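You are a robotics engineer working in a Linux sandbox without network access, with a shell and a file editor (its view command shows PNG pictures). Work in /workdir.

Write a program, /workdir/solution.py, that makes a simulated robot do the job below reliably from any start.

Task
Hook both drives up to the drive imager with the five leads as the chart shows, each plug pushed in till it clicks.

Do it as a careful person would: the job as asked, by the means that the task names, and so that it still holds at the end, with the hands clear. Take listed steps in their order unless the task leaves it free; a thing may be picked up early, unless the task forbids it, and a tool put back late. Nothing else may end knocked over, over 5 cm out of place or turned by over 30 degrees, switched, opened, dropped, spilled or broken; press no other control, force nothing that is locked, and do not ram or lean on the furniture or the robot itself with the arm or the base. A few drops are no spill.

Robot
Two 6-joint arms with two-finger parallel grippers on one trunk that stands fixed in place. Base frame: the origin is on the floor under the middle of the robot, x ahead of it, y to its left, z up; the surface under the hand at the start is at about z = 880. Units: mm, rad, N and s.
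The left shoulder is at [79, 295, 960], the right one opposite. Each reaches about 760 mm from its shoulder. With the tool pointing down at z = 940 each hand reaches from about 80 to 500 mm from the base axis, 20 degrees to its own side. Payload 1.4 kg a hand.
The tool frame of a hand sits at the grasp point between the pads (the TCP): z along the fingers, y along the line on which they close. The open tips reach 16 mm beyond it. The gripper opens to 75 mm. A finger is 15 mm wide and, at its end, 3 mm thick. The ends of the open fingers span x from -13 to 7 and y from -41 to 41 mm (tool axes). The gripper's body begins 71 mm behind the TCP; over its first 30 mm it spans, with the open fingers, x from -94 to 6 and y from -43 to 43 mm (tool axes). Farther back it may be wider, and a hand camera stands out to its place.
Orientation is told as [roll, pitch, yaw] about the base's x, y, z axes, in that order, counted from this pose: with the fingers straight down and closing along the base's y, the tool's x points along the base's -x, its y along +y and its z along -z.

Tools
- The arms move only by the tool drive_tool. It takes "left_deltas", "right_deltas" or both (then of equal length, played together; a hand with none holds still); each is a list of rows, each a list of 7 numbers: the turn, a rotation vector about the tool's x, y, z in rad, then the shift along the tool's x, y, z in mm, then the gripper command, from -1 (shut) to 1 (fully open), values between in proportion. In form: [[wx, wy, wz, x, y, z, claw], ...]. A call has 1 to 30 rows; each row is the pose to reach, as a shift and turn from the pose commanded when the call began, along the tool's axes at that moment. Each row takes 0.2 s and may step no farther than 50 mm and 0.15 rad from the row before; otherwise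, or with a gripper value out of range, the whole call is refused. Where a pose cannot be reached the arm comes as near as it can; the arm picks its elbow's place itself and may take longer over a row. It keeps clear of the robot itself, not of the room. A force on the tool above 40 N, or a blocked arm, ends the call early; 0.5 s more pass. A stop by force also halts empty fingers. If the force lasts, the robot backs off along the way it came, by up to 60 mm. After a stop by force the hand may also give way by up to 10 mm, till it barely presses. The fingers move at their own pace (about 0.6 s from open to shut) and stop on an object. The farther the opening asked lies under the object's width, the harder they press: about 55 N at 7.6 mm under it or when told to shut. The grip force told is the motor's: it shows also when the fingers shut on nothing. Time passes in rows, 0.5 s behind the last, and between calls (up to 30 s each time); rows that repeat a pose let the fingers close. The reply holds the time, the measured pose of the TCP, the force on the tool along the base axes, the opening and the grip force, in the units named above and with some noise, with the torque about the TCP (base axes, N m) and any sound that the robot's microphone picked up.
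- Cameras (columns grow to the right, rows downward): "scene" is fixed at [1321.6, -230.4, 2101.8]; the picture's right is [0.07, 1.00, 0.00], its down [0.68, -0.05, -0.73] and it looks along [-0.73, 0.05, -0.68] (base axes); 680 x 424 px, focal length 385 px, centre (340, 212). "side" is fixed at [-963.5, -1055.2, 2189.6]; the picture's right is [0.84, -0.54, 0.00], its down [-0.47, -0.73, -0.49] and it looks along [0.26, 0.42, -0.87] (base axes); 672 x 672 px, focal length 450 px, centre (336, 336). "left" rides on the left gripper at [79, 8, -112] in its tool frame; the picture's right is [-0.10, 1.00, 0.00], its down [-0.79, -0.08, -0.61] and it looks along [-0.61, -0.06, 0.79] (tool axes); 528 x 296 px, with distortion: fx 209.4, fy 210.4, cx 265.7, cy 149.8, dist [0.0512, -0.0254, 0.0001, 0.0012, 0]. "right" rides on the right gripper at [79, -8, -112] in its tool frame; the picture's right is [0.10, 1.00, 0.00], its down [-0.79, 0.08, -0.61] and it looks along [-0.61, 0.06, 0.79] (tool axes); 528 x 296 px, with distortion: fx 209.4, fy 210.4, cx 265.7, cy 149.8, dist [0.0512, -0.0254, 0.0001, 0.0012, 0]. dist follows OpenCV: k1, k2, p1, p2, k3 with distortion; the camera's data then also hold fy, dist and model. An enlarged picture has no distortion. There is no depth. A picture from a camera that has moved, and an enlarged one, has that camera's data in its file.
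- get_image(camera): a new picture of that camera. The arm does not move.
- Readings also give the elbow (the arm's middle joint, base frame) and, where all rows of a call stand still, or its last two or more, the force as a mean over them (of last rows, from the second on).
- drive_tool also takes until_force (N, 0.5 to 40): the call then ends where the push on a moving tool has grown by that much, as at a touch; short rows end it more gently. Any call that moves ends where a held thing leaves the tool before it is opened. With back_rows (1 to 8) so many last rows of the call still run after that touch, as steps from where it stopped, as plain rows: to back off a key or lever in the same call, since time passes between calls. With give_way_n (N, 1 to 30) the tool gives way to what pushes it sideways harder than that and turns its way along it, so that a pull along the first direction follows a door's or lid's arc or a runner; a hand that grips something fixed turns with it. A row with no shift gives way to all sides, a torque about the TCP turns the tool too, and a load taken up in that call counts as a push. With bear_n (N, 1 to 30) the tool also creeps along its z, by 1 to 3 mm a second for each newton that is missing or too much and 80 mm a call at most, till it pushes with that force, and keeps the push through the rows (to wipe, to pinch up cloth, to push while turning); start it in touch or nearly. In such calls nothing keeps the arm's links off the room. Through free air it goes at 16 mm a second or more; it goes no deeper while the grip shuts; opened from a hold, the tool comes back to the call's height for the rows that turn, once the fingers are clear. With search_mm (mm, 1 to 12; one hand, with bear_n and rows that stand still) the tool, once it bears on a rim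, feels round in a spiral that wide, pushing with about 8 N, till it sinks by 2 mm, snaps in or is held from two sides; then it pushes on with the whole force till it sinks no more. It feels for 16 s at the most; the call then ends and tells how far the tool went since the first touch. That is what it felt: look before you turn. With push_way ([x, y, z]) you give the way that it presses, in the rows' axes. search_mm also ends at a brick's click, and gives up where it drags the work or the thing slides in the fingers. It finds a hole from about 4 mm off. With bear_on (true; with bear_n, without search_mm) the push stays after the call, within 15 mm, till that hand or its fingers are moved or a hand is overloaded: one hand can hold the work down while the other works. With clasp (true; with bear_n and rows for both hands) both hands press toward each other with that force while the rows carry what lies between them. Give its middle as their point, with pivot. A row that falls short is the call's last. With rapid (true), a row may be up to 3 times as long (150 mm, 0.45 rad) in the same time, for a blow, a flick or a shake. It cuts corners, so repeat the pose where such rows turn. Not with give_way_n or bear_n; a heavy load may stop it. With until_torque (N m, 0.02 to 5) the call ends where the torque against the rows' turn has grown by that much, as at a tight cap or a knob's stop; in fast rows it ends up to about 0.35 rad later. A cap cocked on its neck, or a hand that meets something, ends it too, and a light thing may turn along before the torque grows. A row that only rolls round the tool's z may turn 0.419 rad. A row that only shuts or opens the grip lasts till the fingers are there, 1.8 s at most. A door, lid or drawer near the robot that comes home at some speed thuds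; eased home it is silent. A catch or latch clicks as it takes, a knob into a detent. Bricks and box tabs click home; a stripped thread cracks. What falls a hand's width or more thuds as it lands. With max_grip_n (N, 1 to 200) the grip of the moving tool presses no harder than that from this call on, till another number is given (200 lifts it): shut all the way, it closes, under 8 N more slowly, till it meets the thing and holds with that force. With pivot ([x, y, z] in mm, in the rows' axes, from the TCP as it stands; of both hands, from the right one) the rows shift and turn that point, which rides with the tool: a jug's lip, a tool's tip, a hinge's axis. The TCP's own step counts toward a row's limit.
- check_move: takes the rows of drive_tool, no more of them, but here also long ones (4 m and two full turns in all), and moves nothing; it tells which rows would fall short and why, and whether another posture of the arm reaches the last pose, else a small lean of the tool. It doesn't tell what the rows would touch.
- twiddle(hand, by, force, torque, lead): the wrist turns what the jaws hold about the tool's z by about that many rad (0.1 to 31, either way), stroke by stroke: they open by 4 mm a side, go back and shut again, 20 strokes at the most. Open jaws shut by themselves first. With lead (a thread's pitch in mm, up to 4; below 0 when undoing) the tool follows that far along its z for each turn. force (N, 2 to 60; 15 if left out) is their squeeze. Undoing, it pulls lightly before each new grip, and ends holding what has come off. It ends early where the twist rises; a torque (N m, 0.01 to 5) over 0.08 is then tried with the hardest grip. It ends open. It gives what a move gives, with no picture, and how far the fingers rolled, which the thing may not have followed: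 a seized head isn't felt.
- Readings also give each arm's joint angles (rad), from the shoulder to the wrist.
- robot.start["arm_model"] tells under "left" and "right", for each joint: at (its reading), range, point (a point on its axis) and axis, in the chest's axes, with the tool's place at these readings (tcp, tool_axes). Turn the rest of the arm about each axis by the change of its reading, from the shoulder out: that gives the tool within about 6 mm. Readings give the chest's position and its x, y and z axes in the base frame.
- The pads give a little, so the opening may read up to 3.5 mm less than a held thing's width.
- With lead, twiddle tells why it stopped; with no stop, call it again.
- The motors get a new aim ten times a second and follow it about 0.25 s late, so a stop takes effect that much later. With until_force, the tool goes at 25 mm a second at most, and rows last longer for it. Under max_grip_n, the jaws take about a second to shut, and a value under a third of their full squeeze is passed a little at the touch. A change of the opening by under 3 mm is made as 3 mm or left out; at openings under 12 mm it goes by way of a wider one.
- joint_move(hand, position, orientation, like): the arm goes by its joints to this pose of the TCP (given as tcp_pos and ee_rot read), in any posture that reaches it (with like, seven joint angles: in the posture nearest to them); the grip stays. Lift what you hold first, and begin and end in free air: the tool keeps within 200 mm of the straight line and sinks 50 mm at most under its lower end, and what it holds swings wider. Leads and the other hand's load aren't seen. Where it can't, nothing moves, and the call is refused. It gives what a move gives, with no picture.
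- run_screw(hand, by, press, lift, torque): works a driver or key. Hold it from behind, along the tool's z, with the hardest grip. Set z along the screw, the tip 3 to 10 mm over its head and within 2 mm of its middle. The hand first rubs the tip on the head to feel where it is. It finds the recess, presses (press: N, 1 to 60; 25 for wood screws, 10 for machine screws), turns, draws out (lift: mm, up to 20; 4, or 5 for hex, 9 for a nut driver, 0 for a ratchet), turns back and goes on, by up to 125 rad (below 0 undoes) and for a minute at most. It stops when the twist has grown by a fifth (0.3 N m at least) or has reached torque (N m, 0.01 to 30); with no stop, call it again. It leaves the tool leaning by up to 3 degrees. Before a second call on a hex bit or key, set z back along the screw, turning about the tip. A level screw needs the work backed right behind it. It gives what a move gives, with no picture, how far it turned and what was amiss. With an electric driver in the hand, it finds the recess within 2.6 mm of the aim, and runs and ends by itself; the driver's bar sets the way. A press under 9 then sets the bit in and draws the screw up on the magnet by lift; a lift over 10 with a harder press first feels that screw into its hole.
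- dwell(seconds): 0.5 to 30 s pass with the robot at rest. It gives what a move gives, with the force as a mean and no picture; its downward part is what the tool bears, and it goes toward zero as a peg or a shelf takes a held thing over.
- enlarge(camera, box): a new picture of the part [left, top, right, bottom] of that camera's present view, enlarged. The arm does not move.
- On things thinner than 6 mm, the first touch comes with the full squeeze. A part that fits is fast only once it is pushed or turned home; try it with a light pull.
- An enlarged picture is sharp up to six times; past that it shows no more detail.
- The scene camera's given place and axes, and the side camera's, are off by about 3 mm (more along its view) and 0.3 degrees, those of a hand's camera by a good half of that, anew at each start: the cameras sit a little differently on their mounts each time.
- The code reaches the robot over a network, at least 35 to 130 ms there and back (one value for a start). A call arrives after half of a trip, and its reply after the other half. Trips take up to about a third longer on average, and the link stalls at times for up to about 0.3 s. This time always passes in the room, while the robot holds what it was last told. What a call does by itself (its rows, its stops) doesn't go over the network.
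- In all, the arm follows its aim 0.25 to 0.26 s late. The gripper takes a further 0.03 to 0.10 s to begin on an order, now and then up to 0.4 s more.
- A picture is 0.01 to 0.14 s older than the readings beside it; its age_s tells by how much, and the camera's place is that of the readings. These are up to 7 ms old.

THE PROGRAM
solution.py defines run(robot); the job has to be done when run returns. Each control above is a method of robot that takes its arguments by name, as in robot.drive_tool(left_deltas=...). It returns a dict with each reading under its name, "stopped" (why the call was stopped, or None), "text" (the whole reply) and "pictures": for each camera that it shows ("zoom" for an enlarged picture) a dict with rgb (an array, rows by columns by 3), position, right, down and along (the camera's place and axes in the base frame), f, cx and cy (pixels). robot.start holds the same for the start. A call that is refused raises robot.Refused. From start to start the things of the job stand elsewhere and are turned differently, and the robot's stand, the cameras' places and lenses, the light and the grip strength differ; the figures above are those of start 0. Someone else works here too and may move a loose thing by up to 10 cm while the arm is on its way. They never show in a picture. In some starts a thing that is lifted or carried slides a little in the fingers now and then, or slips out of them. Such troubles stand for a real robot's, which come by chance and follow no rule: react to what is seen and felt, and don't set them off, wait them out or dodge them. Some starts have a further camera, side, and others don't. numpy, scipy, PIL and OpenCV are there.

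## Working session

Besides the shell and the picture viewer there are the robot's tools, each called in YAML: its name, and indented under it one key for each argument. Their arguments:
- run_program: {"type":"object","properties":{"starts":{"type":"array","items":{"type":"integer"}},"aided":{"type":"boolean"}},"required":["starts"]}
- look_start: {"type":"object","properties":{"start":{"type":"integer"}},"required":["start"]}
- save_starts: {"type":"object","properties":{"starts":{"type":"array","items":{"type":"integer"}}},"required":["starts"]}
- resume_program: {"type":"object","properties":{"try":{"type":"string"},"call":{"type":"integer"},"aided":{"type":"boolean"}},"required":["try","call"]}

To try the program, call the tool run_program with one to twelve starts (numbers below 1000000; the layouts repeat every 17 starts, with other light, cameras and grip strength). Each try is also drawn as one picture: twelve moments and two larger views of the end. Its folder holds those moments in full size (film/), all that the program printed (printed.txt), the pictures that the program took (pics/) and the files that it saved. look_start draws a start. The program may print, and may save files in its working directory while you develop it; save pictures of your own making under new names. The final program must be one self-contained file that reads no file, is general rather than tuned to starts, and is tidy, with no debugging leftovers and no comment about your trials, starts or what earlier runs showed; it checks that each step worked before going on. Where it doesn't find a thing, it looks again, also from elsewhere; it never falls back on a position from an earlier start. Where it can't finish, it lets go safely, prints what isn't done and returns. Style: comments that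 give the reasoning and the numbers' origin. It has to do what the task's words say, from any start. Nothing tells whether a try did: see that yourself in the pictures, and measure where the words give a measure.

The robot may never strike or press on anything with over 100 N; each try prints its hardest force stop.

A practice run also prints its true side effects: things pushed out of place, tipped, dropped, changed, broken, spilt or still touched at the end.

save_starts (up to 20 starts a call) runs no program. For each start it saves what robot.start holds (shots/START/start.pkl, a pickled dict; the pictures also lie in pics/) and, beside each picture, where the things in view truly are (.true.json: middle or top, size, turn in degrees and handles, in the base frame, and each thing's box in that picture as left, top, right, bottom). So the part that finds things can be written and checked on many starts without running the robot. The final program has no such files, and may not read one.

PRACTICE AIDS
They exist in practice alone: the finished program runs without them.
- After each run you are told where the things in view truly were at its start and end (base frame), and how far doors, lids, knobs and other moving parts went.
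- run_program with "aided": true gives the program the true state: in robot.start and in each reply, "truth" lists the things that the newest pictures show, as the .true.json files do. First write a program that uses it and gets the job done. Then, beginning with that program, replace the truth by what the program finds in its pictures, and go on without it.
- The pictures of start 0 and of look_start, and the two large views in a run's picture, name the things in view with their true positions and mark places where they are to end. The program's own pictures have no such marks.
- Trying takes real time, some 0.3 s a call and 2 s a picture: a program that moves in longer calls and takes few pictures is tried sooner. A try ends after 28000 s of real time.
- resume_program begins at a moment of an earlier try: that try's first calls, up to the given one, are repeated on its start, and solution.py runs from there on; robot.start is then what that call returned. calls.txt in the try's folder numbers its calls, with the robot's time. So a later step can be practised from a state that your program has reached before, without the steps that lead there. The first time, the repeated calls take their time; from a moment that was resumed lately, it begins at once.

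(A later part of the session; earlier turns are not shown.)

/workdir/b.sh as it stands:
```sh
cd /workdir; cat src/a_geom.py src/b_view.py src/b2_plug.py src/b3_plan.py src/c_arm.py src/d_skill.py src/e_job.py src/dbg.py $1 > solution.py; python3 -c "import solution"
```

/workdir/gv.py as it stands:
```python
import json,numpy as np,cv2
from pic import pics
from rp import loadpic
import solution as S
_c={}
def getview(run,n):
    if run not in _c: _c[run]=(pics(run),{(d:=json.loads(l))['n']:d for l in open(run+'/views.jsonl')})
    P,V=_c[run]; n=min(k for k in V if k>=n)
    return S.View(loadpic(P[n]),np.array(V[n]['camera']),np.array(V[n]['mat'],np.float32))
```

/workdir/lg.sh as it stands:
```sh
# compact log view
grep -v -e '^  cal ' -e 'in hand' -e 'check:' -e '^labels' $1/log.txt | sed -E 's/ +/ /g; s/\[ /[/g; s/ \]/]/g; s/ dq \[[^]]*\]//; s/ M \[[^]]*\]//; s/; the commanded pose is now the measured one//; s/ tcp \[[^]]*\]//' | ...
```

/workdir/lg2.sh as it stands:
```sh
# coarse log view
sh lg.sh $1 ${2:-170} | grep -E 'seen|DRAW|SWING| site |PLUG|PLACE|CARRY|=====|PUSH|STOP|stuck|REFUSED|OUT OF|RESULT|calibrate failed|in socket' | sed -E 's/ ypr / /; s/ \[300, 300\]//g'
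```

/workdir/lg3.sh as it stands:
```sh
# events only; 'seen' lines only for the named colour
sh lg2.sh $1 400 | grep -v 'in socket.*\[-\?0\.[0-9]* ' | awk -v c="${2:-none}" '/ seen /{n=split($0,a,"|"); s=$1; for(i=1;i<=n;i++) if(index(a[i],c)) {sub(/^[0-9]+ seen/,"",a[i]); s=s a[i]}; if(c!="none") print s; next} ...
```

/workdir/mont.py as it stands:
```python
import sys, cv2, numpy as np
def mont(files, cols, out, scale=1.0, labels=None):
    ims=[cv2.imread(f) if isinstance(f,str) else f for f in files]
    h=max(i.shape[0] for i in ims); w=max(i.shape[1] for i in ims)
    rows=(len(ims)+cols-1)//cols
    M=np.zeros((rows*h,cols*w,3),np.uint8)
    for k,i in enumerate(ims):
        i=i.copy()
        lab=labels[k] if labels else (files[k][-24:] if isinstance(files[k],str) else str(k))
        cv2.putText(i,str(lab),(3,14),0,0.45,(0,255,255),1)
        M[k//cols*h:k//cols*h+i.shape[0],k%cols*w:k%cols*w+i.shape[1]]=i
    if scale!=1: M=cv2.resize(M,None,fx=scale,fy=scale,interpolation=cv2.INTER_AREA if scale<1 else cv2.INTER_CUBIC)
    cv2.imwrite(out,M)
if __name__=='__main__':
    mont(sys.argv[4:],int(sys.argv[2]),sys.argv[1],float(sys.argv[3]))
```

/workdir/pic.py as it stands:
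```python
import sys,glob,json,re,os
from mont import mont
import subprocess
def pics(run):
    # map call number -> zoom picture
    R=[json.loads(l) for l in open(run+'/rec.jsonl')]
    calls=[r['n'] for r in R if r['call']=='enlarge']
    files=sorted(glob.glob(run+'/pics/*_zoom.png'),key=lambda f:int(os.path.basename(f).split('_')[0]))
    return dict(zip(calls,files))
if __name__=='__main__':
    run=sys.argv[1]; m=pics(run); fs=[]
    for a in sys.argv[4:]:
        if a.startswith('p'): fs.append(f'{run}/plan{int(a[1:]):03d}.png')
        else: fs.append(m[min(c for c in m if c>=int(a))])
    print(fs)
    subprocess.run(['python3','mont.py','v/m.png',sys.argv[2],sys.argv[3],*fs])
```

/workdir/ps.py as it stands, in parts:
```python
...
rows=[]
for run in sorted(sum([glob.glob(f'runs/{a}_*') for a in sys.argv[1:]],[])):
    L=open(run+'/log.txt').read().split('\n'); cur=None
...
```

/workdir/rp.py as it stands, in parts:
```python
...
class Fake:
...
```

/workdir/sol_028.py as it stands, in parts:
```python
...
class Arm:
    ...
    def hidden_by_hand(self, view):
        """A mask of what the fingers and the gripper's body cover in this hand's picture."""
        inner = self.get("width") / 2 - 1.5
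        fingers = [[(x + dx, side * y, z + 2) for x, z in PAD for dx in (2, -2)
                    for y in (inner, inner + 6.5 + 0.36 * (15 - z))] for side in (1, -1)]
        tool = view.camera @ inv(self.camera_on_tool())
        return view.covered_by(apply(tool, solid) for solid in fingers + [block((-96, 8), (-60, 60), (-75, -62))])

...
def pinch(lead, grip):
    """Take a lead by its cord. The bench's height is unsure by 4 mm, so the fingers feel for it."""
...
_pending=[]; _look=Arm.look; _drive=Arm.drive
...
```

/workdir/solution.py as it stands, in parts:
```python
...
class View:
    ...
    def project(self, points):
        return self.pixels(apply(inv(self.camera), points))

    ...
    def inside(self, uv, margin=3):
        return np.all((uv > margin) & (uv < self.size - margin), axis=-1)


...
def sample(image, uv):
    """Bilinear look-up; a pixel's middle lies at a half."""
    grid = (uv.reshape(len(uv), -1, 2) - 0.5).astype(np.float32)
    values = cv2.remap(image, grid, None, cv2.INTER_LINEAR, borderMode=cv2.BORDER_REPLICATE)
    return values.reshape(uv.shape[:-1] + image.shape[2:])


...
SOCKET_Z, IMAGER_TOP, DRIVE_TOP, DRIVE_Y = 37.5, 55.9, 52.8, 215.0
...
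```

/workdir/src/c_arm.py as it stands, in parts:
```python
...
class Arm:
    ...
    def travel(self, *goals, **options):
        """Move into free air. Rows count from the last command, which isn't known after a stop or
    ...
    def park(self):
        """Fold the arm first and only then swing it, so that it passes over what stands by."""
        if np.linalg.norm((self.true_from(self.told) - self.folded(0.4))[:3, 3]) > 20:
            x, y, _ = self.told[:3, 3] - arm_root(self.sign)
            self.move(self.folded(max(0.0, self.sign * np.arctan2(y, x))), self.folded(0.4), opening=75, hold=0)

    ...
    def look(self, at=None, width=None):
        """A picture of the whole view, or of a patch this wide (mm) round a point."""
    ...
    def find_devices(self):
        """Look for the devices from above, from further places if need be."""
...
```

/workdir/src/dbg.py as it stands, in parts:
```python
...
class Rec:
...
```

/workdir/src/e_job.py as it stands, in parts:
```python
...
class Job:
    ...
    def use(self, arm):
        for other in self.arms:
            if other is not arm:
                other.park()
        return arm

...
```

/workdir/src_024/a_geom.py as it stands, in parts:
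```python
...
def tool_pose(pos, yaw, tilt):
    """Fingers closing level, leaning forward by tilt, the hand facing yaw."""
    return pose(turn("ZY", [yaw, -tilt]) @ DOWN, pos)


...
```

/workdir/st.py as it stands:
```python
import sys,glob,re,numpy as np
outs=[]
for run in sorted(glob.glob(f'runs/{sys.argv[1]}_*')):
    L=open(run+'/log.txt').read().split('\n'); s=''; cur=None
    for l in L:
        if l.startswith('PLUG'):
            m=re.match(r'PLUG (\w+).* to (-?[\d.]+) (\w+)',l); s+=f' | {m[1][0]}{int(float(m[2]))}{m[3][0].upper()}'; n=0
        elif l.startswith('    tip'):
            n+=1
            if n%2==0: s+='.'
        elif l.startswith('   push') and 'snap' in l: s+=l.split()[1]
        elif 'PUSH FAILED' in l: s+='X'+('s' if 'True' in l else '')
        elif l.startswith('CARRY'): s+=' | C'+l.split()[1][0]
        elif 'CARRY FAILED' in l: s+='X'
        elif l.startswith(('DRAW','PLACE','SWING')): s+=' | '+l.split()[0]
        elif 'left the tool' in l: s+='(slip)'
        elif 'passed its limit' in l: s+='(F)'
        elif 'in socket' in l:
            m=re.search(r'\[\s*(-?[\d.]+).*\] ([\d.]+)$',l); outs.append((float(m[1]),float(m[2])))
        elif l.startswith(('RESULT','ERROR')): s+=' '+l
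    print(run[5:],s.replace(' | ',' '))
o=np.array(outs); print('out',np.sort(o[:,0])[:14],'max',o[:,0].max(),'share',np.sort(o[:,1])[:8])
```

```bash
cd /workdir; python3 st.py 028
```

```text
028_start17  Cb g177L.18 g3L.18 Cy Cr r43L.26 r210L.26 y90L.32 y249L...26 Cy y-185R.26 y-45R.32 b-92R.32 b-229R.26 RESULT [[], [], [], [], []]
028_start18  Cb g177L...26 g3L.18 Cy Cy Cr r43L..26 r210L.18 y90L.32 y249L.26 Cy y-185R..18 y-45R.32 b-92R.18 b-229R.18 RESULT [[], [], [], [], []]
028_start19  Cb g3R.26 g177L.(F)32 Cr Cy Cr Cr r43L...18 r210L.18 Cy y90L.(F)32 y249L.26 Cy y-185R..26 y-45R.26 b-92R.32 b-229R.26. RESULT [[], [], [], [], []]
028_start22  Cb Cy Cg g177L.32 g3L..26 Cr r43L.26 r210L.26 y90L.32 y249L.32 Cy y-45R..26 y-185R.26 b-92R.18 b-229R..18 RESULT [[], [], [], [], []]
028_start23  Cy Cr Cy Cb g177L(F)(F).32 g3L..26 r43L.18 r210L.18 y90L.32 y249L.26 y-185R..32 y-45R...32 b-92R.18 b-229R.26 RESULT [[], [], [], [], []]
028_start24  Cb Cr g177L(slip)X g177L.26 g3R.26 r43L..26 r210L..26 Cy y90L.26 y249L.26 CyX CyX Cy y-185R.26 y-45R.32 b-92R..18 b-229R.18 RESULT [[], [], [], [], []]
028_start26  Cr CbX Cy CbX Cb Cr g177L.32 g3L.26 r43L..18 r210L.18 Cy y90L.26 y249L.26 y-185R..32 y-45R.32 Cb b-92R.18 b-229R.26 RESULT [[], [], [], [], []]
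028_start27  CbX Cb g177L.26 g3R..26 Cr r43L.26 r210L.18 Cy y90L.32 y249L.32 CyX CyX Cy Cy Cy y-185R.32 y-45R.26 b-92R(slip)X b-92R.26 b-229R.18 RESULT [[], [], [], [], []]
028_start28  Cb g177L..18 g3R...26 Cy Cr r43L..18 r210L.18 y90L.26 y249L.26 Cy y-45R.26 y-185R.38 b-92R.18 b-229R.18 RESULT [[], [], [], [], []]
028_start30  CbX CbX Cb g177L.26 g3L.32 Cr r43L.18 r210L.18 Cy y90L.32 y249L..26 Cy Cb y-45R y-45R Cy y-185R.26 y-45R.32 b-92R.26 b-229R.26 RESULT [[], [], [], [], []]
028_start31  Cb g3R.26 g177L..26 Cr r43L.18 r210L..18 Cy y90L.26 y249L.32 Cy y-45R..26 y-185R.32 b-92R.26 b-229R.18 RESULT [[], [], [], [], []]
028_start33  Cb g177L.32 g3L.32 Cr Cr r43L.26 r210L.18 y90L.32 y249L.32 Cy(slip)(slip)X Cy Cb y-45R..26 y-185R.32 b-92R.26 b-229R.....32 RESULT [[], [], [], [], []]
out [-1.8 -1.7 -1.7 -1.7 -1.6 -1.6 -1.5 -1.5 -1.3 -1.3 -1.3 -1.3 -1.2 -1.2] max 1.2 share [0.73 0.74 0.77 0.78 0.79 0.79 0.8  0.8 ]
```

```bash
cd /workdir; python3 cs.py 028 | awk '/FAILED/ || /SIDE/' | cut -c1-140; ls v | head -50; ls shots/5 shots/5/pics
```

```text
028/24 y R at [  61 -331] lg 162 ln 0.0 w ['6.9'] to -114 FAILED off -202 gap  55 x [218 207] h [-12  -8] 
028/24 y R at [  63 -331] lg 162 ln 0.0 w ['0.0'] to -114 FAILED off -202 gap  55 x [218 208] h [-11  -7] 
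028/26 b R at [-212  135] lg 150 ln 0.14 w [] to -252 FAILED off  348 gap  55 x [-59 -73] h [-14 -16] 
028/26 b R at [-213  135] lg 150 ln 0.14 w [] to -270 FAILED off  366 gap  55 x [-60 -73] h [-14 -16] 
028/27 b R at [-201  208] lg 150 ln 0.3 w [] to -270 FAILED off  426 gap  52 x [-50 -69] h [-19 -19] 
028/27 y R at [  64 -291] lg 150 ln 0.0 w [] to -114 FAILED off -170 gap  50 x [220 194] h [-28 -27] 
028/27 y R at [  64 -293] lg 150 ln 0.0 w [] to -114 FAILED off -170 gap  50 x [220 194] h [-28 -27] 
028/30 b R at [-200   64] lg 150 ln 0.0 w [] to -264 FAILED off  331 gap  56 x [-47 -48] h [0 0] 
028/30 b R at [-199   66] lg 150 ln 0.0 w [] to -258 FAILED off  325 gap  56 x [-47 -48] h [0 0] 
028/33 y R at [-129 -388] lg 198 ln 0.0 w ['2.4'] to -84 FAILED off  -56 gap  12 x [-14 -57] h [ 69 120] 
a.png
a1.png
a2.png
b.png
c.png
lay.py
m.png
maps.png
shots/5:
pics
start.pkl

shots/5/pics:
000_left.json
000_left.png
000_left.true.json
000_right.json
000_right.png
000_right.true.json
000_scene.json
000_scene.png
000_scene.true.json
000_side.json
000_side.png
000_side.true.json
```

View /workdir/runs/028_start27/film.png

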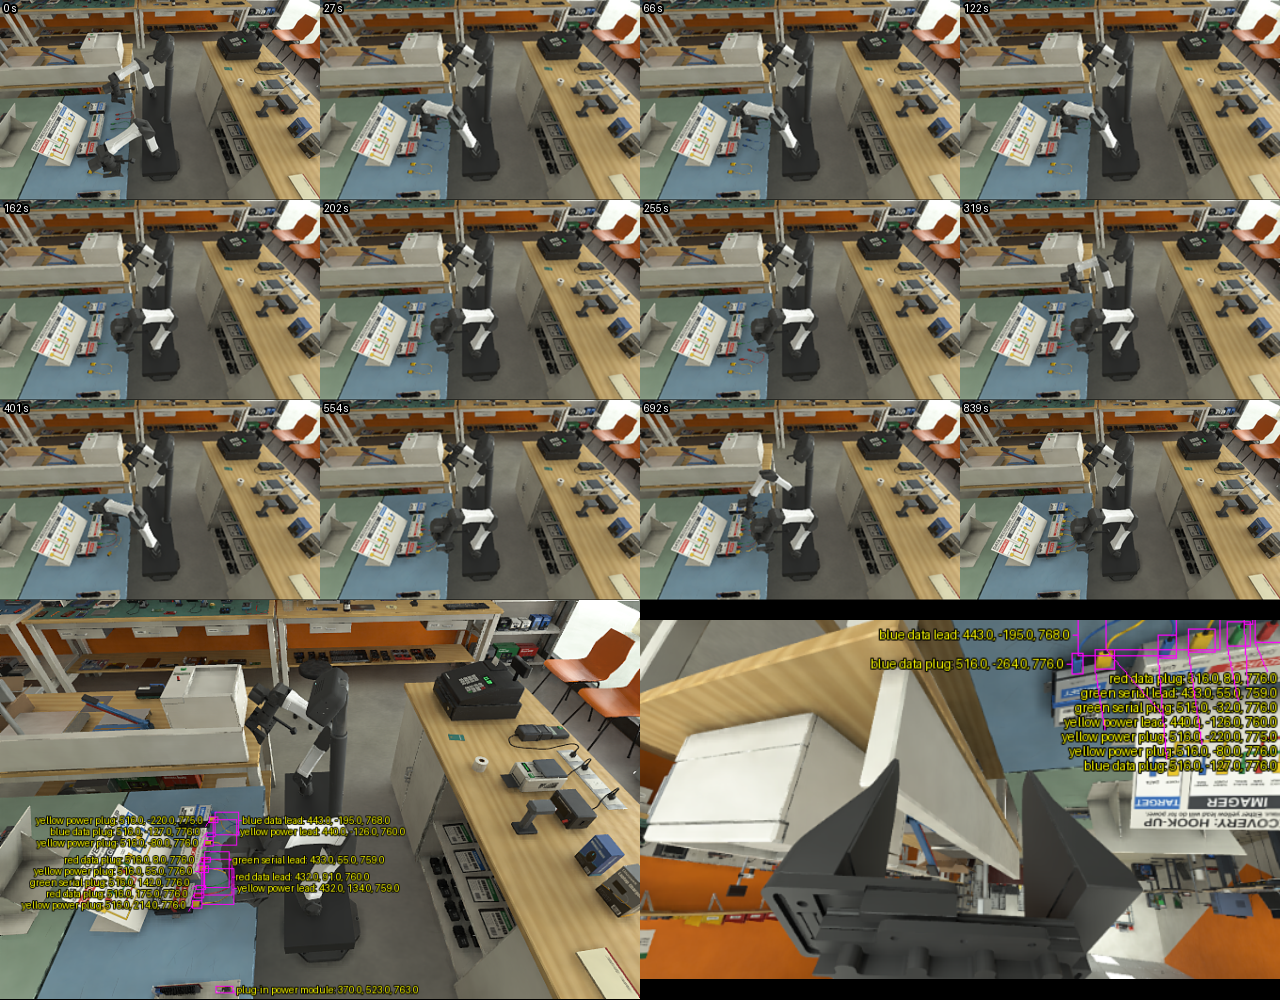

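```bash
cd /workdir; ls runs | head -30 | tr '\n' ' '; ls runs/001_start0/pics | tr '\n' ' '; cat > t6.py <<'EOF'
import sys,glob,json
from gv import *
from solution import *
# the chart as the side camera or a hand camera saw it: pick hand views that look at the bench behind the devices
out=[]
for run in sorted(glob.glob('runs/028_*')):
    V=[json.loads(l) for l in open(run+'/views.jsonl')]
    R={(r:=json.loads(l))['n']:r for l in open(run+'/rec.jsonl')}
    c=[(np.array(v['camera'])[0,3],v['n']) for v in V if R[v['n']]['kw']['box']==[0,0,528,296]]
    n=max(c)[1]; v=getview(run,n); out.append(cv2.rotate(v.rgb[:,:,::-1].astype(np.uint8),cv2.ROTATE_180))
cv2.imwrite('v/m.png',np.vstack([np.hstack(out[i:i+3]) for i in range(0,6,3)]))
EOF
python3 t6.py
```

```text
002_start2 003_start2 004_start0 004_start1 004_start2 004_start3 004_start5 004_start8 005_start2 006_start2 007_start2 008_start2 009_start2 010_start2 011_start2 012_start2 013_start0 013_start10 013_start3 013_start5 013_start8 013_start9 014_start1 014_start11 014_start13 014_start15 014_start16 014_start3 014_start5 014_start7 ls: cannot access 'runs/001_start0/pics': No such file or directory
```

View /workdir/v/m.png

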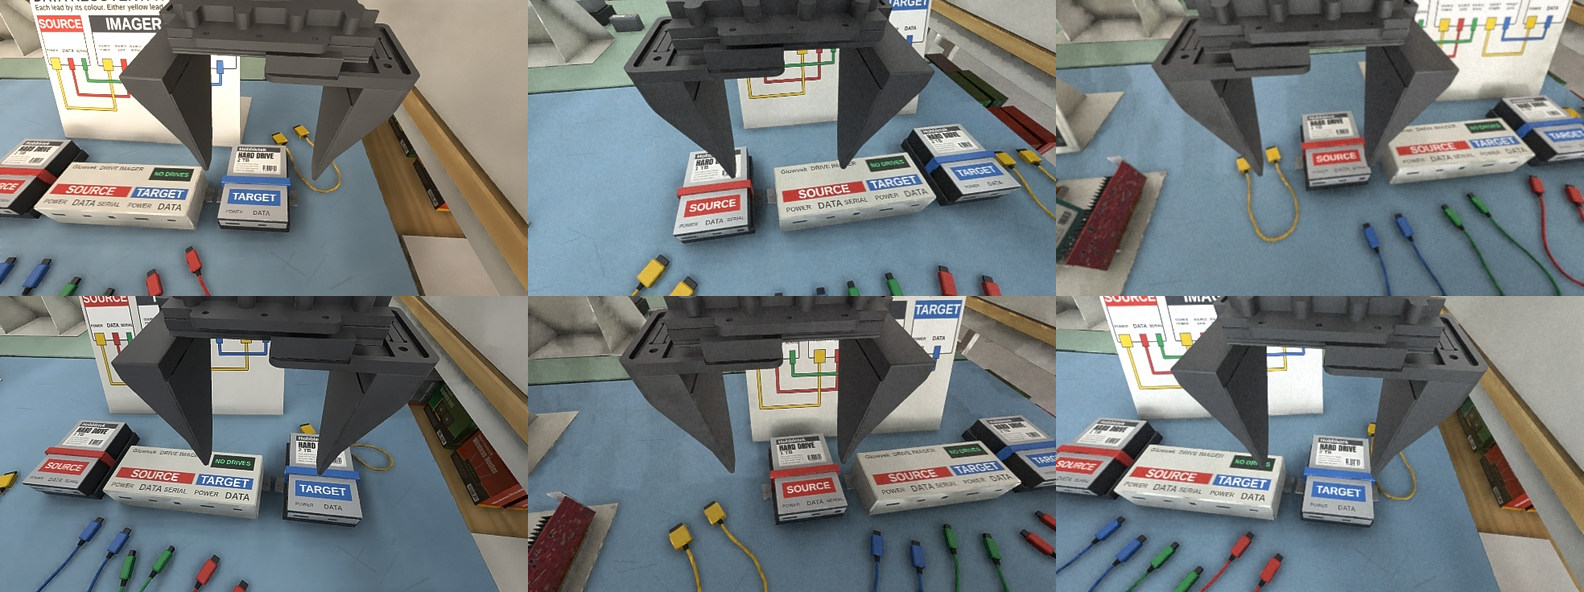

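```bash
cd /workdir; cat > disp.py <<'EOF'
import sys,glob,json
from gv import *
from solution import *
# the imager's display, rectified, in the last views of each try that show it
tiles=[]
for run in sorted(sum([glob.glob(f'runs/{a}_*') for a in sys.argv[1:]],[])):
    V=[json.loads(l) for l in open(run+'/views.jsonl')][-26:]
    x,y=np.meshgrid(np.arange(88,52,-0.4),np.arange(-32,-115,-0.4),indexing='ij'); best=[]
    for d in V:
        v=getview(run,d['n']); uv=v.project(np.dstack([x,y,np.full(x.shape,IMAGER_TOP)]))
        if v.inside(uv).all():
            im=sample(v.rgb,uv); g=((im[...,1]>im[...,0]*1.3)&(im[...,1]>70)).mean(); best.append((g*np.sqrt(v.f),d['n'],im))
    im=max(best,key=lambda b:b[0])[2][:,:,::-1].astype(np.uint8).copy() if best else np.zeros(x.shape+(3,),np.uint8)
    cv2.putText(im,run.split('start')[1],(2,12),0,0.45,(0,0,255),1); tiles.append(im)
while len(tiles)%4: tiles.append(tiles[0]*0)
cv2.imwrite('v/m.png',np.vstack([np.hstack(tiles[i:i+4]) for i in range(0,len(tiles),4)]))
EOF
python3 disp.py 028
```

```text
(no output)
```

View /workdir/v/m.png

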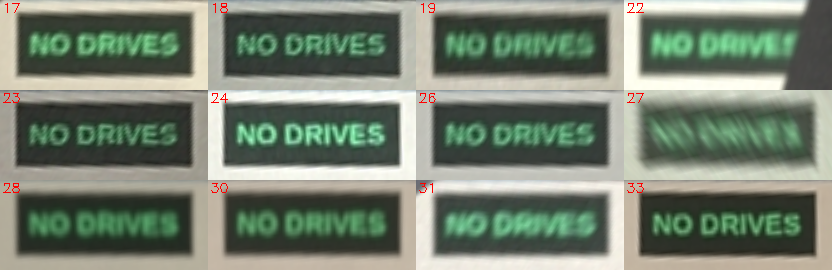

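```bash
cd /workdir; cat > x8.py <<'EOF'


def run(robot):
    robot = Rec(robot)
    job = Job(robot)
    for arm in job.arms:
        arm.park()
    arm = job.use(job.arms[0]); arm.find_devices()
    for z, tilt in ((330, 0.95), (380, 1.15)):
        arm.travel(tool_pose((20, 60, z), -0.2, tilt), opening=75)
        arm.look(); arm.look((240, 0, 130), 460)
    arm.park()
EOF
sh b.sh x8.py
```

```text
(no output)
```

run_program:
  starts: [2,9]

```text
start 2: the program ran to its end; ended at 17 s after 12 calls; force stops 0; side effects: none; picture: runs/029_start2/film.png
truly, at the start (base frame, mm): red data lead middle [400.0, -205.0, 743.0]; red data plug middle [495.0, -220.0, 745.0], turned -116.0 degrees; red data plug middle [471.0, -271.0, 745.0], turned -116.0 degrees; yellow power lead middle [520.0, 244.0, 743.0]; yellow power plug middle [601.0, 297.0, 745.0], turned -74.0 degrees; yellow power plug middle [616.0, 243.0, 745.0], turned -74.0 degrees; green serial lead middle [378.0, -95.0, 743.0]; green serial plug middle [460.0, -44.0, 745.0], turned -75.0 degrees; green serial plug middle [474.0, -99.0, 745.0], turned -75.0 degrees; yellow power lead middle [559.0, -458.0, 743.0]; yellow power plug middle [654.0, -437.0, 745.0], turned -94.0 degrees; yellow power plug middle [650.0, -493.0, 745.0], turned -94.0 degrees; blue data lead middle [358.0, 52.0, 743.0]; blue data plug middle [445.0, 94.0, 745.0], turned -81.0 degrees; blue data plug middle [454.0, 39.0, 745.0], turned -81.0 degrees; plug-in power module middle [370.0, 473.0, 763.0], turned -90.0 degrees
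truly, at the end (base frame, mm): red data lead middle [400.0, -205.0, 743.0]; red data plug middle [495.0, -220.0, 745.0], turned -116.0 degrees; red data plug middle [471.0, -271.0, 745.0], turned -116.0 degrees; yellow power lead middle [520.0, 244.0, 743.0]; yellow power plug middle [601.0, 297.0, 745.0], turned -74.0 degrees; yellow power plug middle [616.0, 243.0, 745.0], turned -74.0 degrees; green serial lead middle [378.0, -95.0, 743.0]; green serial plug middle [460.0, -44.0, 745.0], turned -75.0 degrees; green serial plug middle [474.0, -99.0, 745.0], turned -75.0 degrees; yellow power lead middle [559.0, -458.0, 743.0]; yellow power plug middle [654.0, -437.0, 745.0], turned -94.0 degrees; yellow power plug middle [650.0, -493.0, 745.0], turned -94.0 degrees; blue data lead middle [358.0, 52.0, 743.0]; blue data plug middle [445.0, 94.0, 745.0], turned -81.0 degrees; blue data plug middle [454.0, 39.0, 745.0], turned -81.0 degrees; plug-in power module middle [370.0, 473.0, 763.0], turned -90.0 degrees

start 9: the program ran to its end; ended at 18 s after 12 calls; force stops 0; side effects: none; picture: runs/029_start9/film.png
truly, at the start (base frame, mm): red data lead middle [260.0, -65.0, 743.0]; red data plug middle [355.0, -46.0, 745.0], turned -96.0 degrees; red data plug middle [350.0, -101.0, 745.0], turned -95.0 degrees; yellow power lead middle [386.0, 374.0, 743.0]; yellow power plug middle [470.0, 421.0, 745.0], turned -78.0 degrees; yellow power plug middle [482.0, 367.0, 745.0], turned -78.0 degrees; green serial lead middle [341.0, 2.0, 743.0]; green serial plug middle [430.0, 31.0, 745.0], turned -84.0 degrees; green serial plug middle [436.0, -24.0, 745.0], turned -84.0 degrees; yellow power lead middle [409.0, -343.0, 743.0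]; yellow power plug middle [501.0, -313.0, 745.0], turned -89.0 degrees; yellow power plug middle [502.0, -369.0, 745.0], turned -89.0 degrees; blue data lead middle [322.0, 135.0, 743.0]; blue data plug middle [418.0, 139.0, 745.0], turned -104.0 degrees; blue data plug middle [405.0, 85.0, 745.0], turned -104.0 degrees; laser printer cord middle [584.0, -616.0, 937.0]
truly, at the end (base frame, mm): red data lead middle [260.0, -65.0, 743.0]; red data plug middle [355.0, -46.0, 745.0], turned -96.0 degrees; red data plug middle [350.0, -101.0, 745.0], turned -95.0 degrees; yellow power lead middle [386.0, 374.0, 743.0]; yellow power plug middle [470.0, 421.0, 745.0], turned -78.0 degrees; yellow power plug middle [482.0, 367.0, 745.0], turned -78.0 degrees; green serial lead middle [341.0, 2.0, 743.0]; green serial plug middle [436.0, -24.0, 745.0], turned -84.0 degrees; yellow power lead middle [409.0, -343.0, 743.0]; yellow power plug middle [501.0, -313.0, 745.0], turned -89.0 degrees; yellow power plug middle [502.0, -369.0, 745.0], turned -89.0 degrees; blue data lead middle [322.0, 135.0, 743.0]; blue data plug middle [418.0, 139.0, 745.0], turned -104.0 degrees; blue data plug middle [405.0, 85.0, 745.0], turned -104.0 degrees; plug-in power module middle [320.0, 573.0, 763.0], turned -90.0 degrees
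```

```bash
cd /workdir; sh b.sh; python3 - <<'EOF'
import glob,cv2,numpy as np
rows=[]
for run in sorted(glob.glob('runs/029_*')):
    fs=sorted(glob.glob(run+'/pics/*_zoom.png'))[-3::2]
    rows.append(np.hstack([cv2.resize(cv2.rotate(cv2.imread(f),cv2.ROTATE_180),(792,444),interpolation=cv2.INTER_CUBIC) for f in fs]))
cv2.imwrite('v/m.png',np.vstack(rows))
EOF
```

```text
(no output)
```

View /workdir/v/m.png

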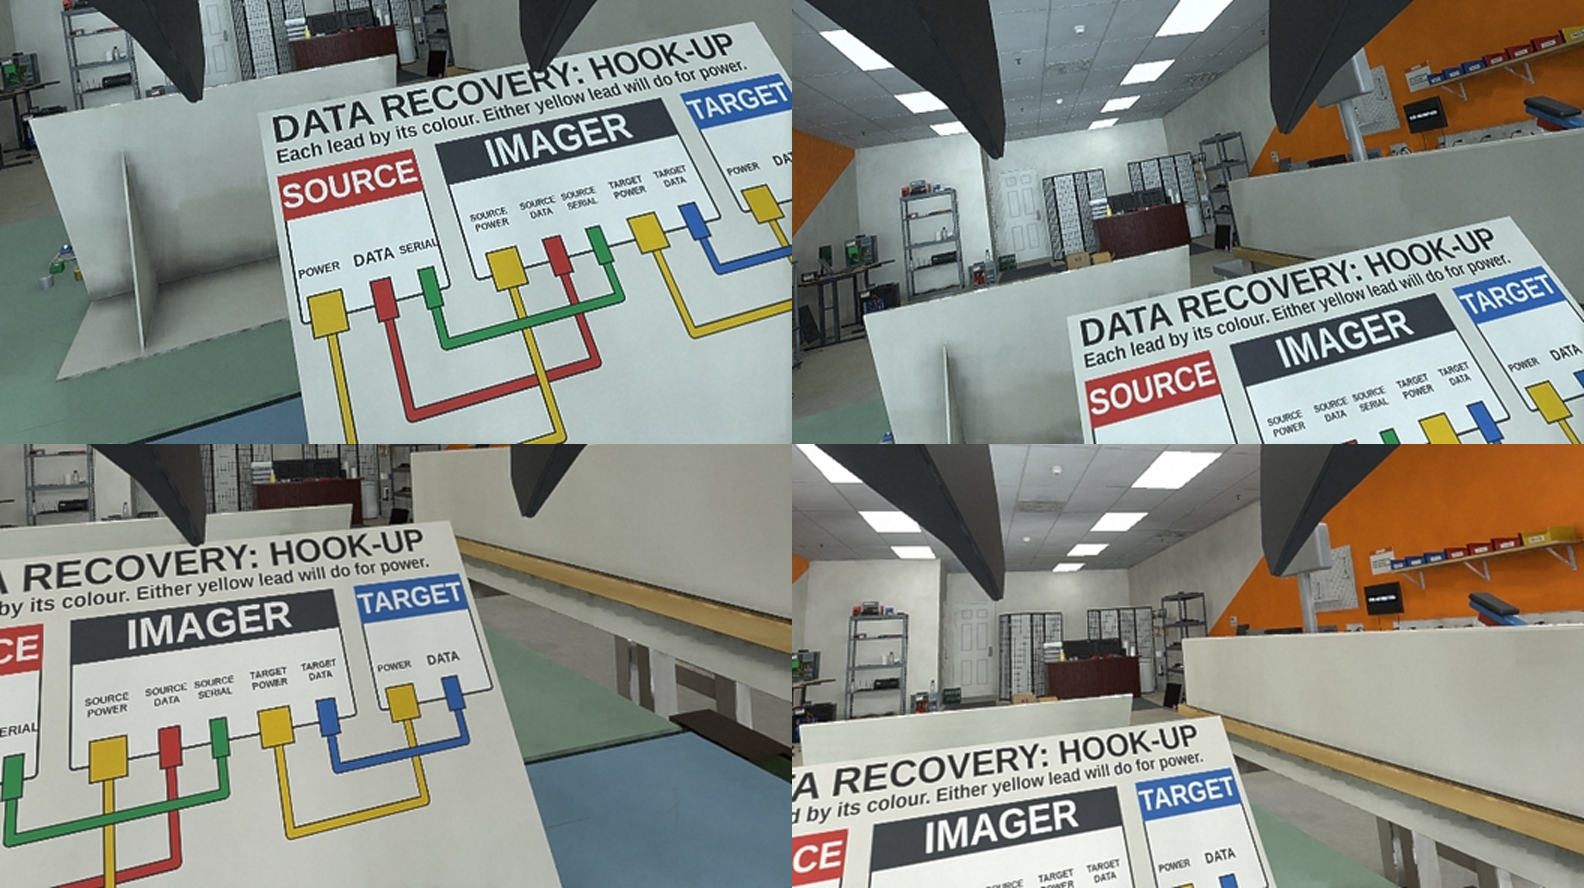

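```bash
cd /workdir; for s in 24 26 27 30; do echo "== $s"; sh lg.sh runs/028_start$s 175 | grep -B5 'CARRY FAILED' | grep -v -e ' seen ' -e '^--' -e 'CARRY FAILED' -e ' site ' -e '====='; done | head -60
```

```text
== 24
 short 0.4 [-1.13 0.75] F [2.8 -0.4 2.4]
 short -0.1 [-1.23 0.25] F [-0.9 1.2 4.8]
308 down right [57.9 -329.3 15.9] [85.4 0.2 -0.3] cmd-read [-2.1 -0.8 -13.9] F [-0.9 1.2 4.8] w 21.6 0.8 
309 shut right [61.3 -329.7 15.9] [85.1 0.2 -1.3] cmd-read [-5.5 -0.4 -14.1] F [-0.6 -0.8 4.7] w 6.9 49.7 
309 laid right [61.3 -329.7 15.9] [85.1 0.2 -1.3] cmd-read [-5.5 -0.4 -14.1] F [-0.6 -0.8 4.7] w 6.9 49.7 
 short 5.4 [-0.97 1.25] F [0.5 -0.9 4.]
 short 4.8 [-0.87 1.16] F [-0.7 -0.7 4.6]
335 down right [60. -329.2 20.8] [105.9 0.3 -0.6] cmd-read [-3.6 0.2 -14.8] F [-0.7 -0.7 4.6] w 21.9 0.1 
336 shut right [61.7 -329.5 19.5] [105.8 0.4 -0.9] cmd-read [-5.3 0.5 -13.5] F [-1. -0.5 5.6] w 0.0 38.5 
336 laid right [61.7 -329.5 19.5] [105.8 0.4 -0.9] cmd-read [-5.3 0.5 -13.5] F [-1. -0.5 5.6] w 0.0 38.5 
== 26
34 laid left [-221.7 260. 21.3] [-89.9 -0.1 0.2] cmd-read [-0.3 -0. -0.4] F [0.7 0.2 0.9] w 1.9 59.5 
CARRY blue [-66.93 97.22] by right at [-212.36 134.56] longer 150.0 lean 0.14 to -252.0 cost 8 178
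 cord offset 0.0 0.0
53 laid right [-210.6 139.1 50.3] [62.4 -9.7 0.6] cmd-read [-0.4 -2. -3.6] F [-1.5 -2.7 0.4] w 21.5 0.0 
79 laid right [-219.4 -134.2 22.1] [90.3 -0.3 -0.4] cmd-read [-2.5 0.3 -0.9] F [0.3 -0.4 0.] w 1.9 58.6 
CARRY blue [-66.89 96.59] by right at [-212.69 134.52] longer 150.0 lean 0.14 to -270.0 cost 87 111
 cord offset 0.0 0.0
97 laid right [-212.5 134.9 48.9] [68.1 -8.9 -0.4] cmd-read [1. 2.3 -2.4] F [-1.2 -1. 0.7] w 21.8 0.0 
== 27
CARRY blue [-59.8 157.04] by right at [-200.86 207.57] longer 150.0 lean 0.3 to -270.0 cost 14 37
 cord offset 21.0 0.22744904
25 laid right [-199.3 209. 50.8] [63.3 -18.1 -0.5] cmd-read [-0.7 0.4 -3.5] F [-0.4 -0.8 0.1] w 21.8 0.1 
CARRY yellow [206.67 -283.69] by right at [63.59 -291.44] longer 150.0 lean 0.0 to -114.0 cost 60 60
 cord offset 0.0 0.0
288 laid right [61.2 -292.1 50.6] [-116.3 0.1 0.3] cmd-read [2. -0.3 -4.7] F [-7.4 1.6 0.8] w 22.1 0.1 
CARRY yellow [207.36 -284.55] by right at [64.04 -292.65] longer 150.0 lean 0.0 to -114.0 cost 140 140
 cord offset 4.0 0.07034537
311 laid right [62.8 -293.7 52.5] [-116.2 0.1 0.3] cmd-read [0.8 0.1 -6.6] F [-1.4 0.3 1.] w 22.1 0.1 
== 30
CARRY blue [-48.16 66.5] by right at [-199.68 64.39] longer 150.0 lean 0.0 to -264.0 cost 0 101
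 cord offset 0.0 0.0
25 laid right [-199.3 64.9 46.6] [82.6 -0.2 -0.1] cmd-read [-0.2 0.5 -0.6] F [0.8 0. 0.6] w 22.1 0.1 
CARRY blue [-47.91 67.4] by right at [-198.77 65.62] longer 150.0 lean 0.0 to -258.0 cost 80 205
 cord offset 0.0 0.0
43 laid right [-197.5 67.1 47.9] [88.5 -0.2 -0.3] cmd-read [-1.3 -0.4 -1.9] F [1.9 3.4 0.3] w 22.2 0.1 
```

```bash
cd /workdir; python3 - <<'EOF'
from pic import pics
import cv2,numpy as np
ims=[]
for s,n in ((26,53),(27,25),(30,25),(27,288),(24,301),(27,311)):
    P=pics(f'runs/028_start{s}'); k=min(P,key=lambda c:abs(c-n)); im=cv2.imread(P[k]); cv2.putText(im,f'{s}/{k}',(4,14),0,0.5,(0,255,255)); ims.append(cv2.resize(im,(528,296)))
cv2.imwrite('v/m.png',np.vstack([np.hstack(ims[:3]),np.hstack(ims[3:])]))
EOF
```

```text
(no output)
```

View /workdir/v/m.png

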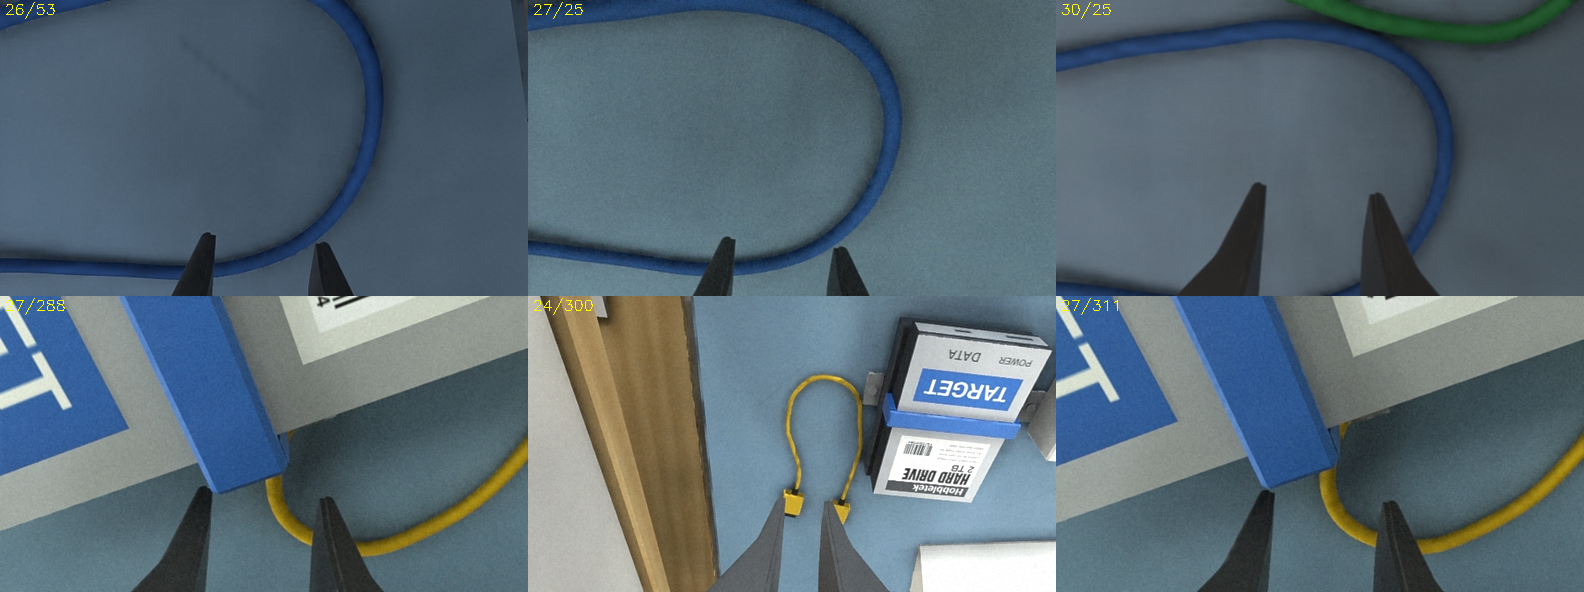

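```bash
cd /workdir; sh lg.sh runs/028_start30 170 | grep -A4 'PLUG yellow.*to -45' | head -12; echo; sh lg.sh runs/028_start23 170 | grep -A22 'PLUG green.*to 177' | grep -v short; echo; sh lg3.sh runs/028_start19 red 130 | sed -n '/source data/,/PLUG red/p'; sh lg.sh runs/028_start19 170 | tail -22 | head -18; echo;  sh lg3.sh runs/028_start27 yellow 130 | sed -n '/imager target power/,/PLUG/p' | tail -9
```

```text
PLUG yellow [-70.4 -56.4 5.] ypr [4.1 -2.1 -2.3] to -45 right tilt 0.5
calibrate failed 0.2698412698412698
 hover [-76.5 -43.4 6.] ypr [-12.4 -1.1 -5.4] 0.2781954887218045
370 seen blue (-105,-235,-1) (-57,-297,4) [300, 300] | yellow (-45,-138,0) (-70,-56,4) [300, 300]
PLUG yellow [-70.3 -56.1 5.] ypr [4.7 -2. -2.6] to -45 right tilt 0.5
calibrate failed 0.2652439024390244
 hover [-76.8 -43.3 5.9] ypr [-8.9 -1.4 -5.] 0.34328358208955223
386 seen blue (-105,-235,-1) (-58,-297,4) [300, 300] | yellow (-45,-138,0) (-70,-56,3) [300, 300]
CARRY yellow [-58.06 -97.51] by right at [-204.57 -120.57] longer 150.0 lean 0.0 to -114.0 cost 0 0
--
PLUG yellow [-52.7 -89.3 5.1] ypr [20.2 -1. -2.9] to -45 right tilt 0.5
 hover [-55.5 -89.4 7.4] ypr [21.1 -0.1 0.3] 0.9692307692307692

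PLUG green [-49.6 10.6 5.5] ypr [-22.4 -0.6 -0.9] to 177.0 left tilt 0.5
 hover [-50.8 10.2 6.] ypr [-21.9 -0.5 -0.3] 0.7575757575757576
125 down left [-56.7 13.4 17.7] [-21.9 -29.3 0.2] cmd-read [-0.5 -0.1 -6.1] F [-2. 2.1 3.1] w 22.2 0.0 
STOP stopped in row 1 (left hand): the force on the tool passed its limit at 40 N (the readings are from after the stop)
126 shut left [-55.9 11.7 19.4] [-21.8 -29.7 -0.2] cmd-read [0. 0. 0.] F [-0.1 -0.6 -0.2] w 11.1 60.3 stopped in row 1 (left hand): the force on the tool passed its limit
 tip [-15.6 -3.5 4.7] ypr [-0. 0.4 -0.4] miss [-4.4 -2.99] aim [0. 0.7]
 tip [-0.5 0.2 0.3] ypr [0.3 0.2 0.] miss [0.17 -0.25] aim [0. 0.7]
 push 18 None 2.5 [-0.2 -1.8 -0.7]
 push 26 None 3.4 [0.1 -1.3 -1.8]
 push 32 snap 6.8 [-0.7 -0.9 -2.2]
 PUSH OK False
RESYNC [0.77 -0.98 4.06]
144 seen green (-91,31,-52) [300] | red (-86,235,7) (-80,306,8) [300, 300] | yellow (-72,-104,5) [150] | yellow (-66,-169,2) [72]
PLUG green [-91.9 31.9 5.5] ypr [-52.7 -0.2 -1.9] to 3 left tilt 0.5
 hover [-92.5 30.8 6.5] ypr [-52.4 -0.4 -0.8] 0.8854166666666666
150 down left [-95.3 34.9 18.7] [-52.8 -29.3 0.2] cmd-read [-1.2 1.7 -9.2] F [-1.2 1.6 4.6] w 21.8 0.2 
151 shut left [-95.3 34.4 18.9] [-52.4 -29.4 0.2] cmd-read [-1.2 2.2 -9.4] F [-0.6 0. 1.4] w 11.1 60.3 
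 tip [-13.8 -0.4 2.2] ypr [0.2 -0. -0.1] miss [-1.11 -4.62] aim [0. 0.7]

===== ('source data', 'imager source data')
103 red (-32,-134,-25) (-57,-185,-25) 
CARRY red [-45 -160] by left at [-171 -83] longer 162 to 426 cost 55 217
128 red (-55,407,3) [174] 
133 red (-55,407,3) [174] 
143 red (-84,484,12) (-55,407,4) [300, 168] 
 site 264 for red taken by yellow 189
CARRY yellow [79 355] by left at [-66 314] longer 150 to -54 cost 0 563
170 red (-54,408,3) [174] 
175 red (-54,408,3) [174] 
185 red (-84,485,12) (-55,407,3) [300, 168] 
CARRY red [-70 446] by left at [-211 408] longer 150 to 264 cost 0 39
212 red (-64,318,6) (-149,128,-69) 
CARRY red [-106 223] by left at [-219. 281] longer 150 to 276 cost 0 44
237 red (-71,245,-2) (-73,320,0) 
PLUG red [-71 245 5] [-2 -1 1] to 43 left tilt 0
 in socket yellow -45 [-0.6 -0.4 -0.] ypr [0.6 0.9 0.2] 0.82
calibrate failed 0.125
 in socket green 3 [0. -0.3 -0.] ypr [-0.3 -0.8 -0.4] 0.73
 in socket red 43 [-0.1 0.4 -0.] ypr [-0.7 -1.4 -0.5] 0.86
 in socket yellow 90 [-0. 0.6 -0.1] ypr [-0.6 0.5 -0.2] 0.82
 in socket green 177.0 [-0.4 0.2 0.] ypr [0.1 -0.9 -0.4] 0.85
 in socket red 210.0 [0. 0.2 0.1] ypr [0.3 -0.4 -0.1] 0.93
 in socket yellow 249.0 [-1.5 0.2 0.] ypr [-0.2 0.5 -0.1] 0.81
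 in socket yellow 249.0 [-1.5 0.2 0.1] ypr [-0.1 -0.8 0.1] 0.82
 short 2.2 [0.12 -0.22] F [-0.4 0.2 0.6]
 short -2.2 [-0.07 0.37] F [-1.1 -0.3 0.5]
589 shut left [-22.8 249. 46.4] [-0. -29.2 -0.1] cmd-read [-1.9 1.9 -0.9] F [-1.2 -0.1 1.4] w 23.0 58.8 
 tip [5.3 0.2 -0.] ypr [1.1 -1.1 -0.5] miss [0.42 2.1] aim [0.34 -0.9]
 push 18 None 7.0 [-7.7 1.3 -0.2]
 push 26 None 7.3 [-2. 0.1 -0.4]
STOP stopped in row 6 (left hand): the arm was blocked
 push 32 None 7.5 [-0.8 -0.4 -4.]
STOP stopped in row 6 (left hand): the arm was blocked

325
330 yellow (194,-309,-27) (220,-259,-28) [300, 6]
CARRY yellow [207 -284] by right at [72 -324] longer 186 to -114 cost 187 191
357 yellow (-192,-11,153) (-158,-19,92)
CARRY yellow [-175 -15] by right at [-195 -154] longer 162 to -126 cost 22 23
382 yellow (-115,-39,64) (-61,-168,31)
CARRY yellow [-88 -103] by right at [-218 -144] longer 150 to -102 cost 0 2
407 yellow (-80,-174,23) (-86,-55,42)
PLUG yellow [-80 -174 5] [23 -0 -1] to -185 right tilt 0
```

```bash
cd /workdir; cat > rp2.py <<'EOF'
import sys,os,pickle,importlib.util,numpy as np
from rp import Fake,Done
run=os.path.abspath(sys.argv[1]); upto=int(sys.argv[2])
spec=importlib.util.spec_from_file_location('S','sol_028.py'); S=importlib.util.module_from_spec(spec); spec.loader.exec_module(S)
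fake=Fake(run,upto); d='/tmp/rp'+os.path.basename(run); os.makedirs(d,exist_ok=True); os.chdir(d)
out=[]; pinch=S.pinch; co=S.cord_offset; cur={}
def mypinch(lead,grip): cur['lead']=lead; return pinch(lead,grip)
def myco(arm,colour,tool,point):
    r=co(arm,colour,tool,point); v=S._pending[-1][1]
    out.append(dict(n=fake.k,colour=colour,cords=cur['lead'].cords,point=point,tool=tool,old=r,hidden=arm.hidden_by_hand(v),camera=v.camera,mat=v.mat,side=arm.side)); return r
S.pinch=mypinch; S.cord_offset=myco; S.show=lambda job:None
try: S.run(fake)
except Done: pass
pickle.dump(out,open(run+'/cords.pkl','wb'))
EOF
(for a in "26 330" "30 280" "19 260"; do set -- $a; python3 rp2.py runs/028_start$1 $2; done) > /tmp/a.out 2>&1 &
(for a in "27 400" "24 360" "33 340"; do set -- $a; python3 rp2.py runs/028_start$1 $2; done) > /tmp/b.out 2>&1; wait; cat /tmp/a.out /tmp/b.out; ls runs/028*/cords.pkl
```

```text
runs/028_start19/cords.pkl
runs/028_start24/cords.pkl
runs/028_start26/cords.pkl
runs/028_start27/cords.pkl
runs/028_start30/cords.pkl
runs/028_start33/cords.pkl
```

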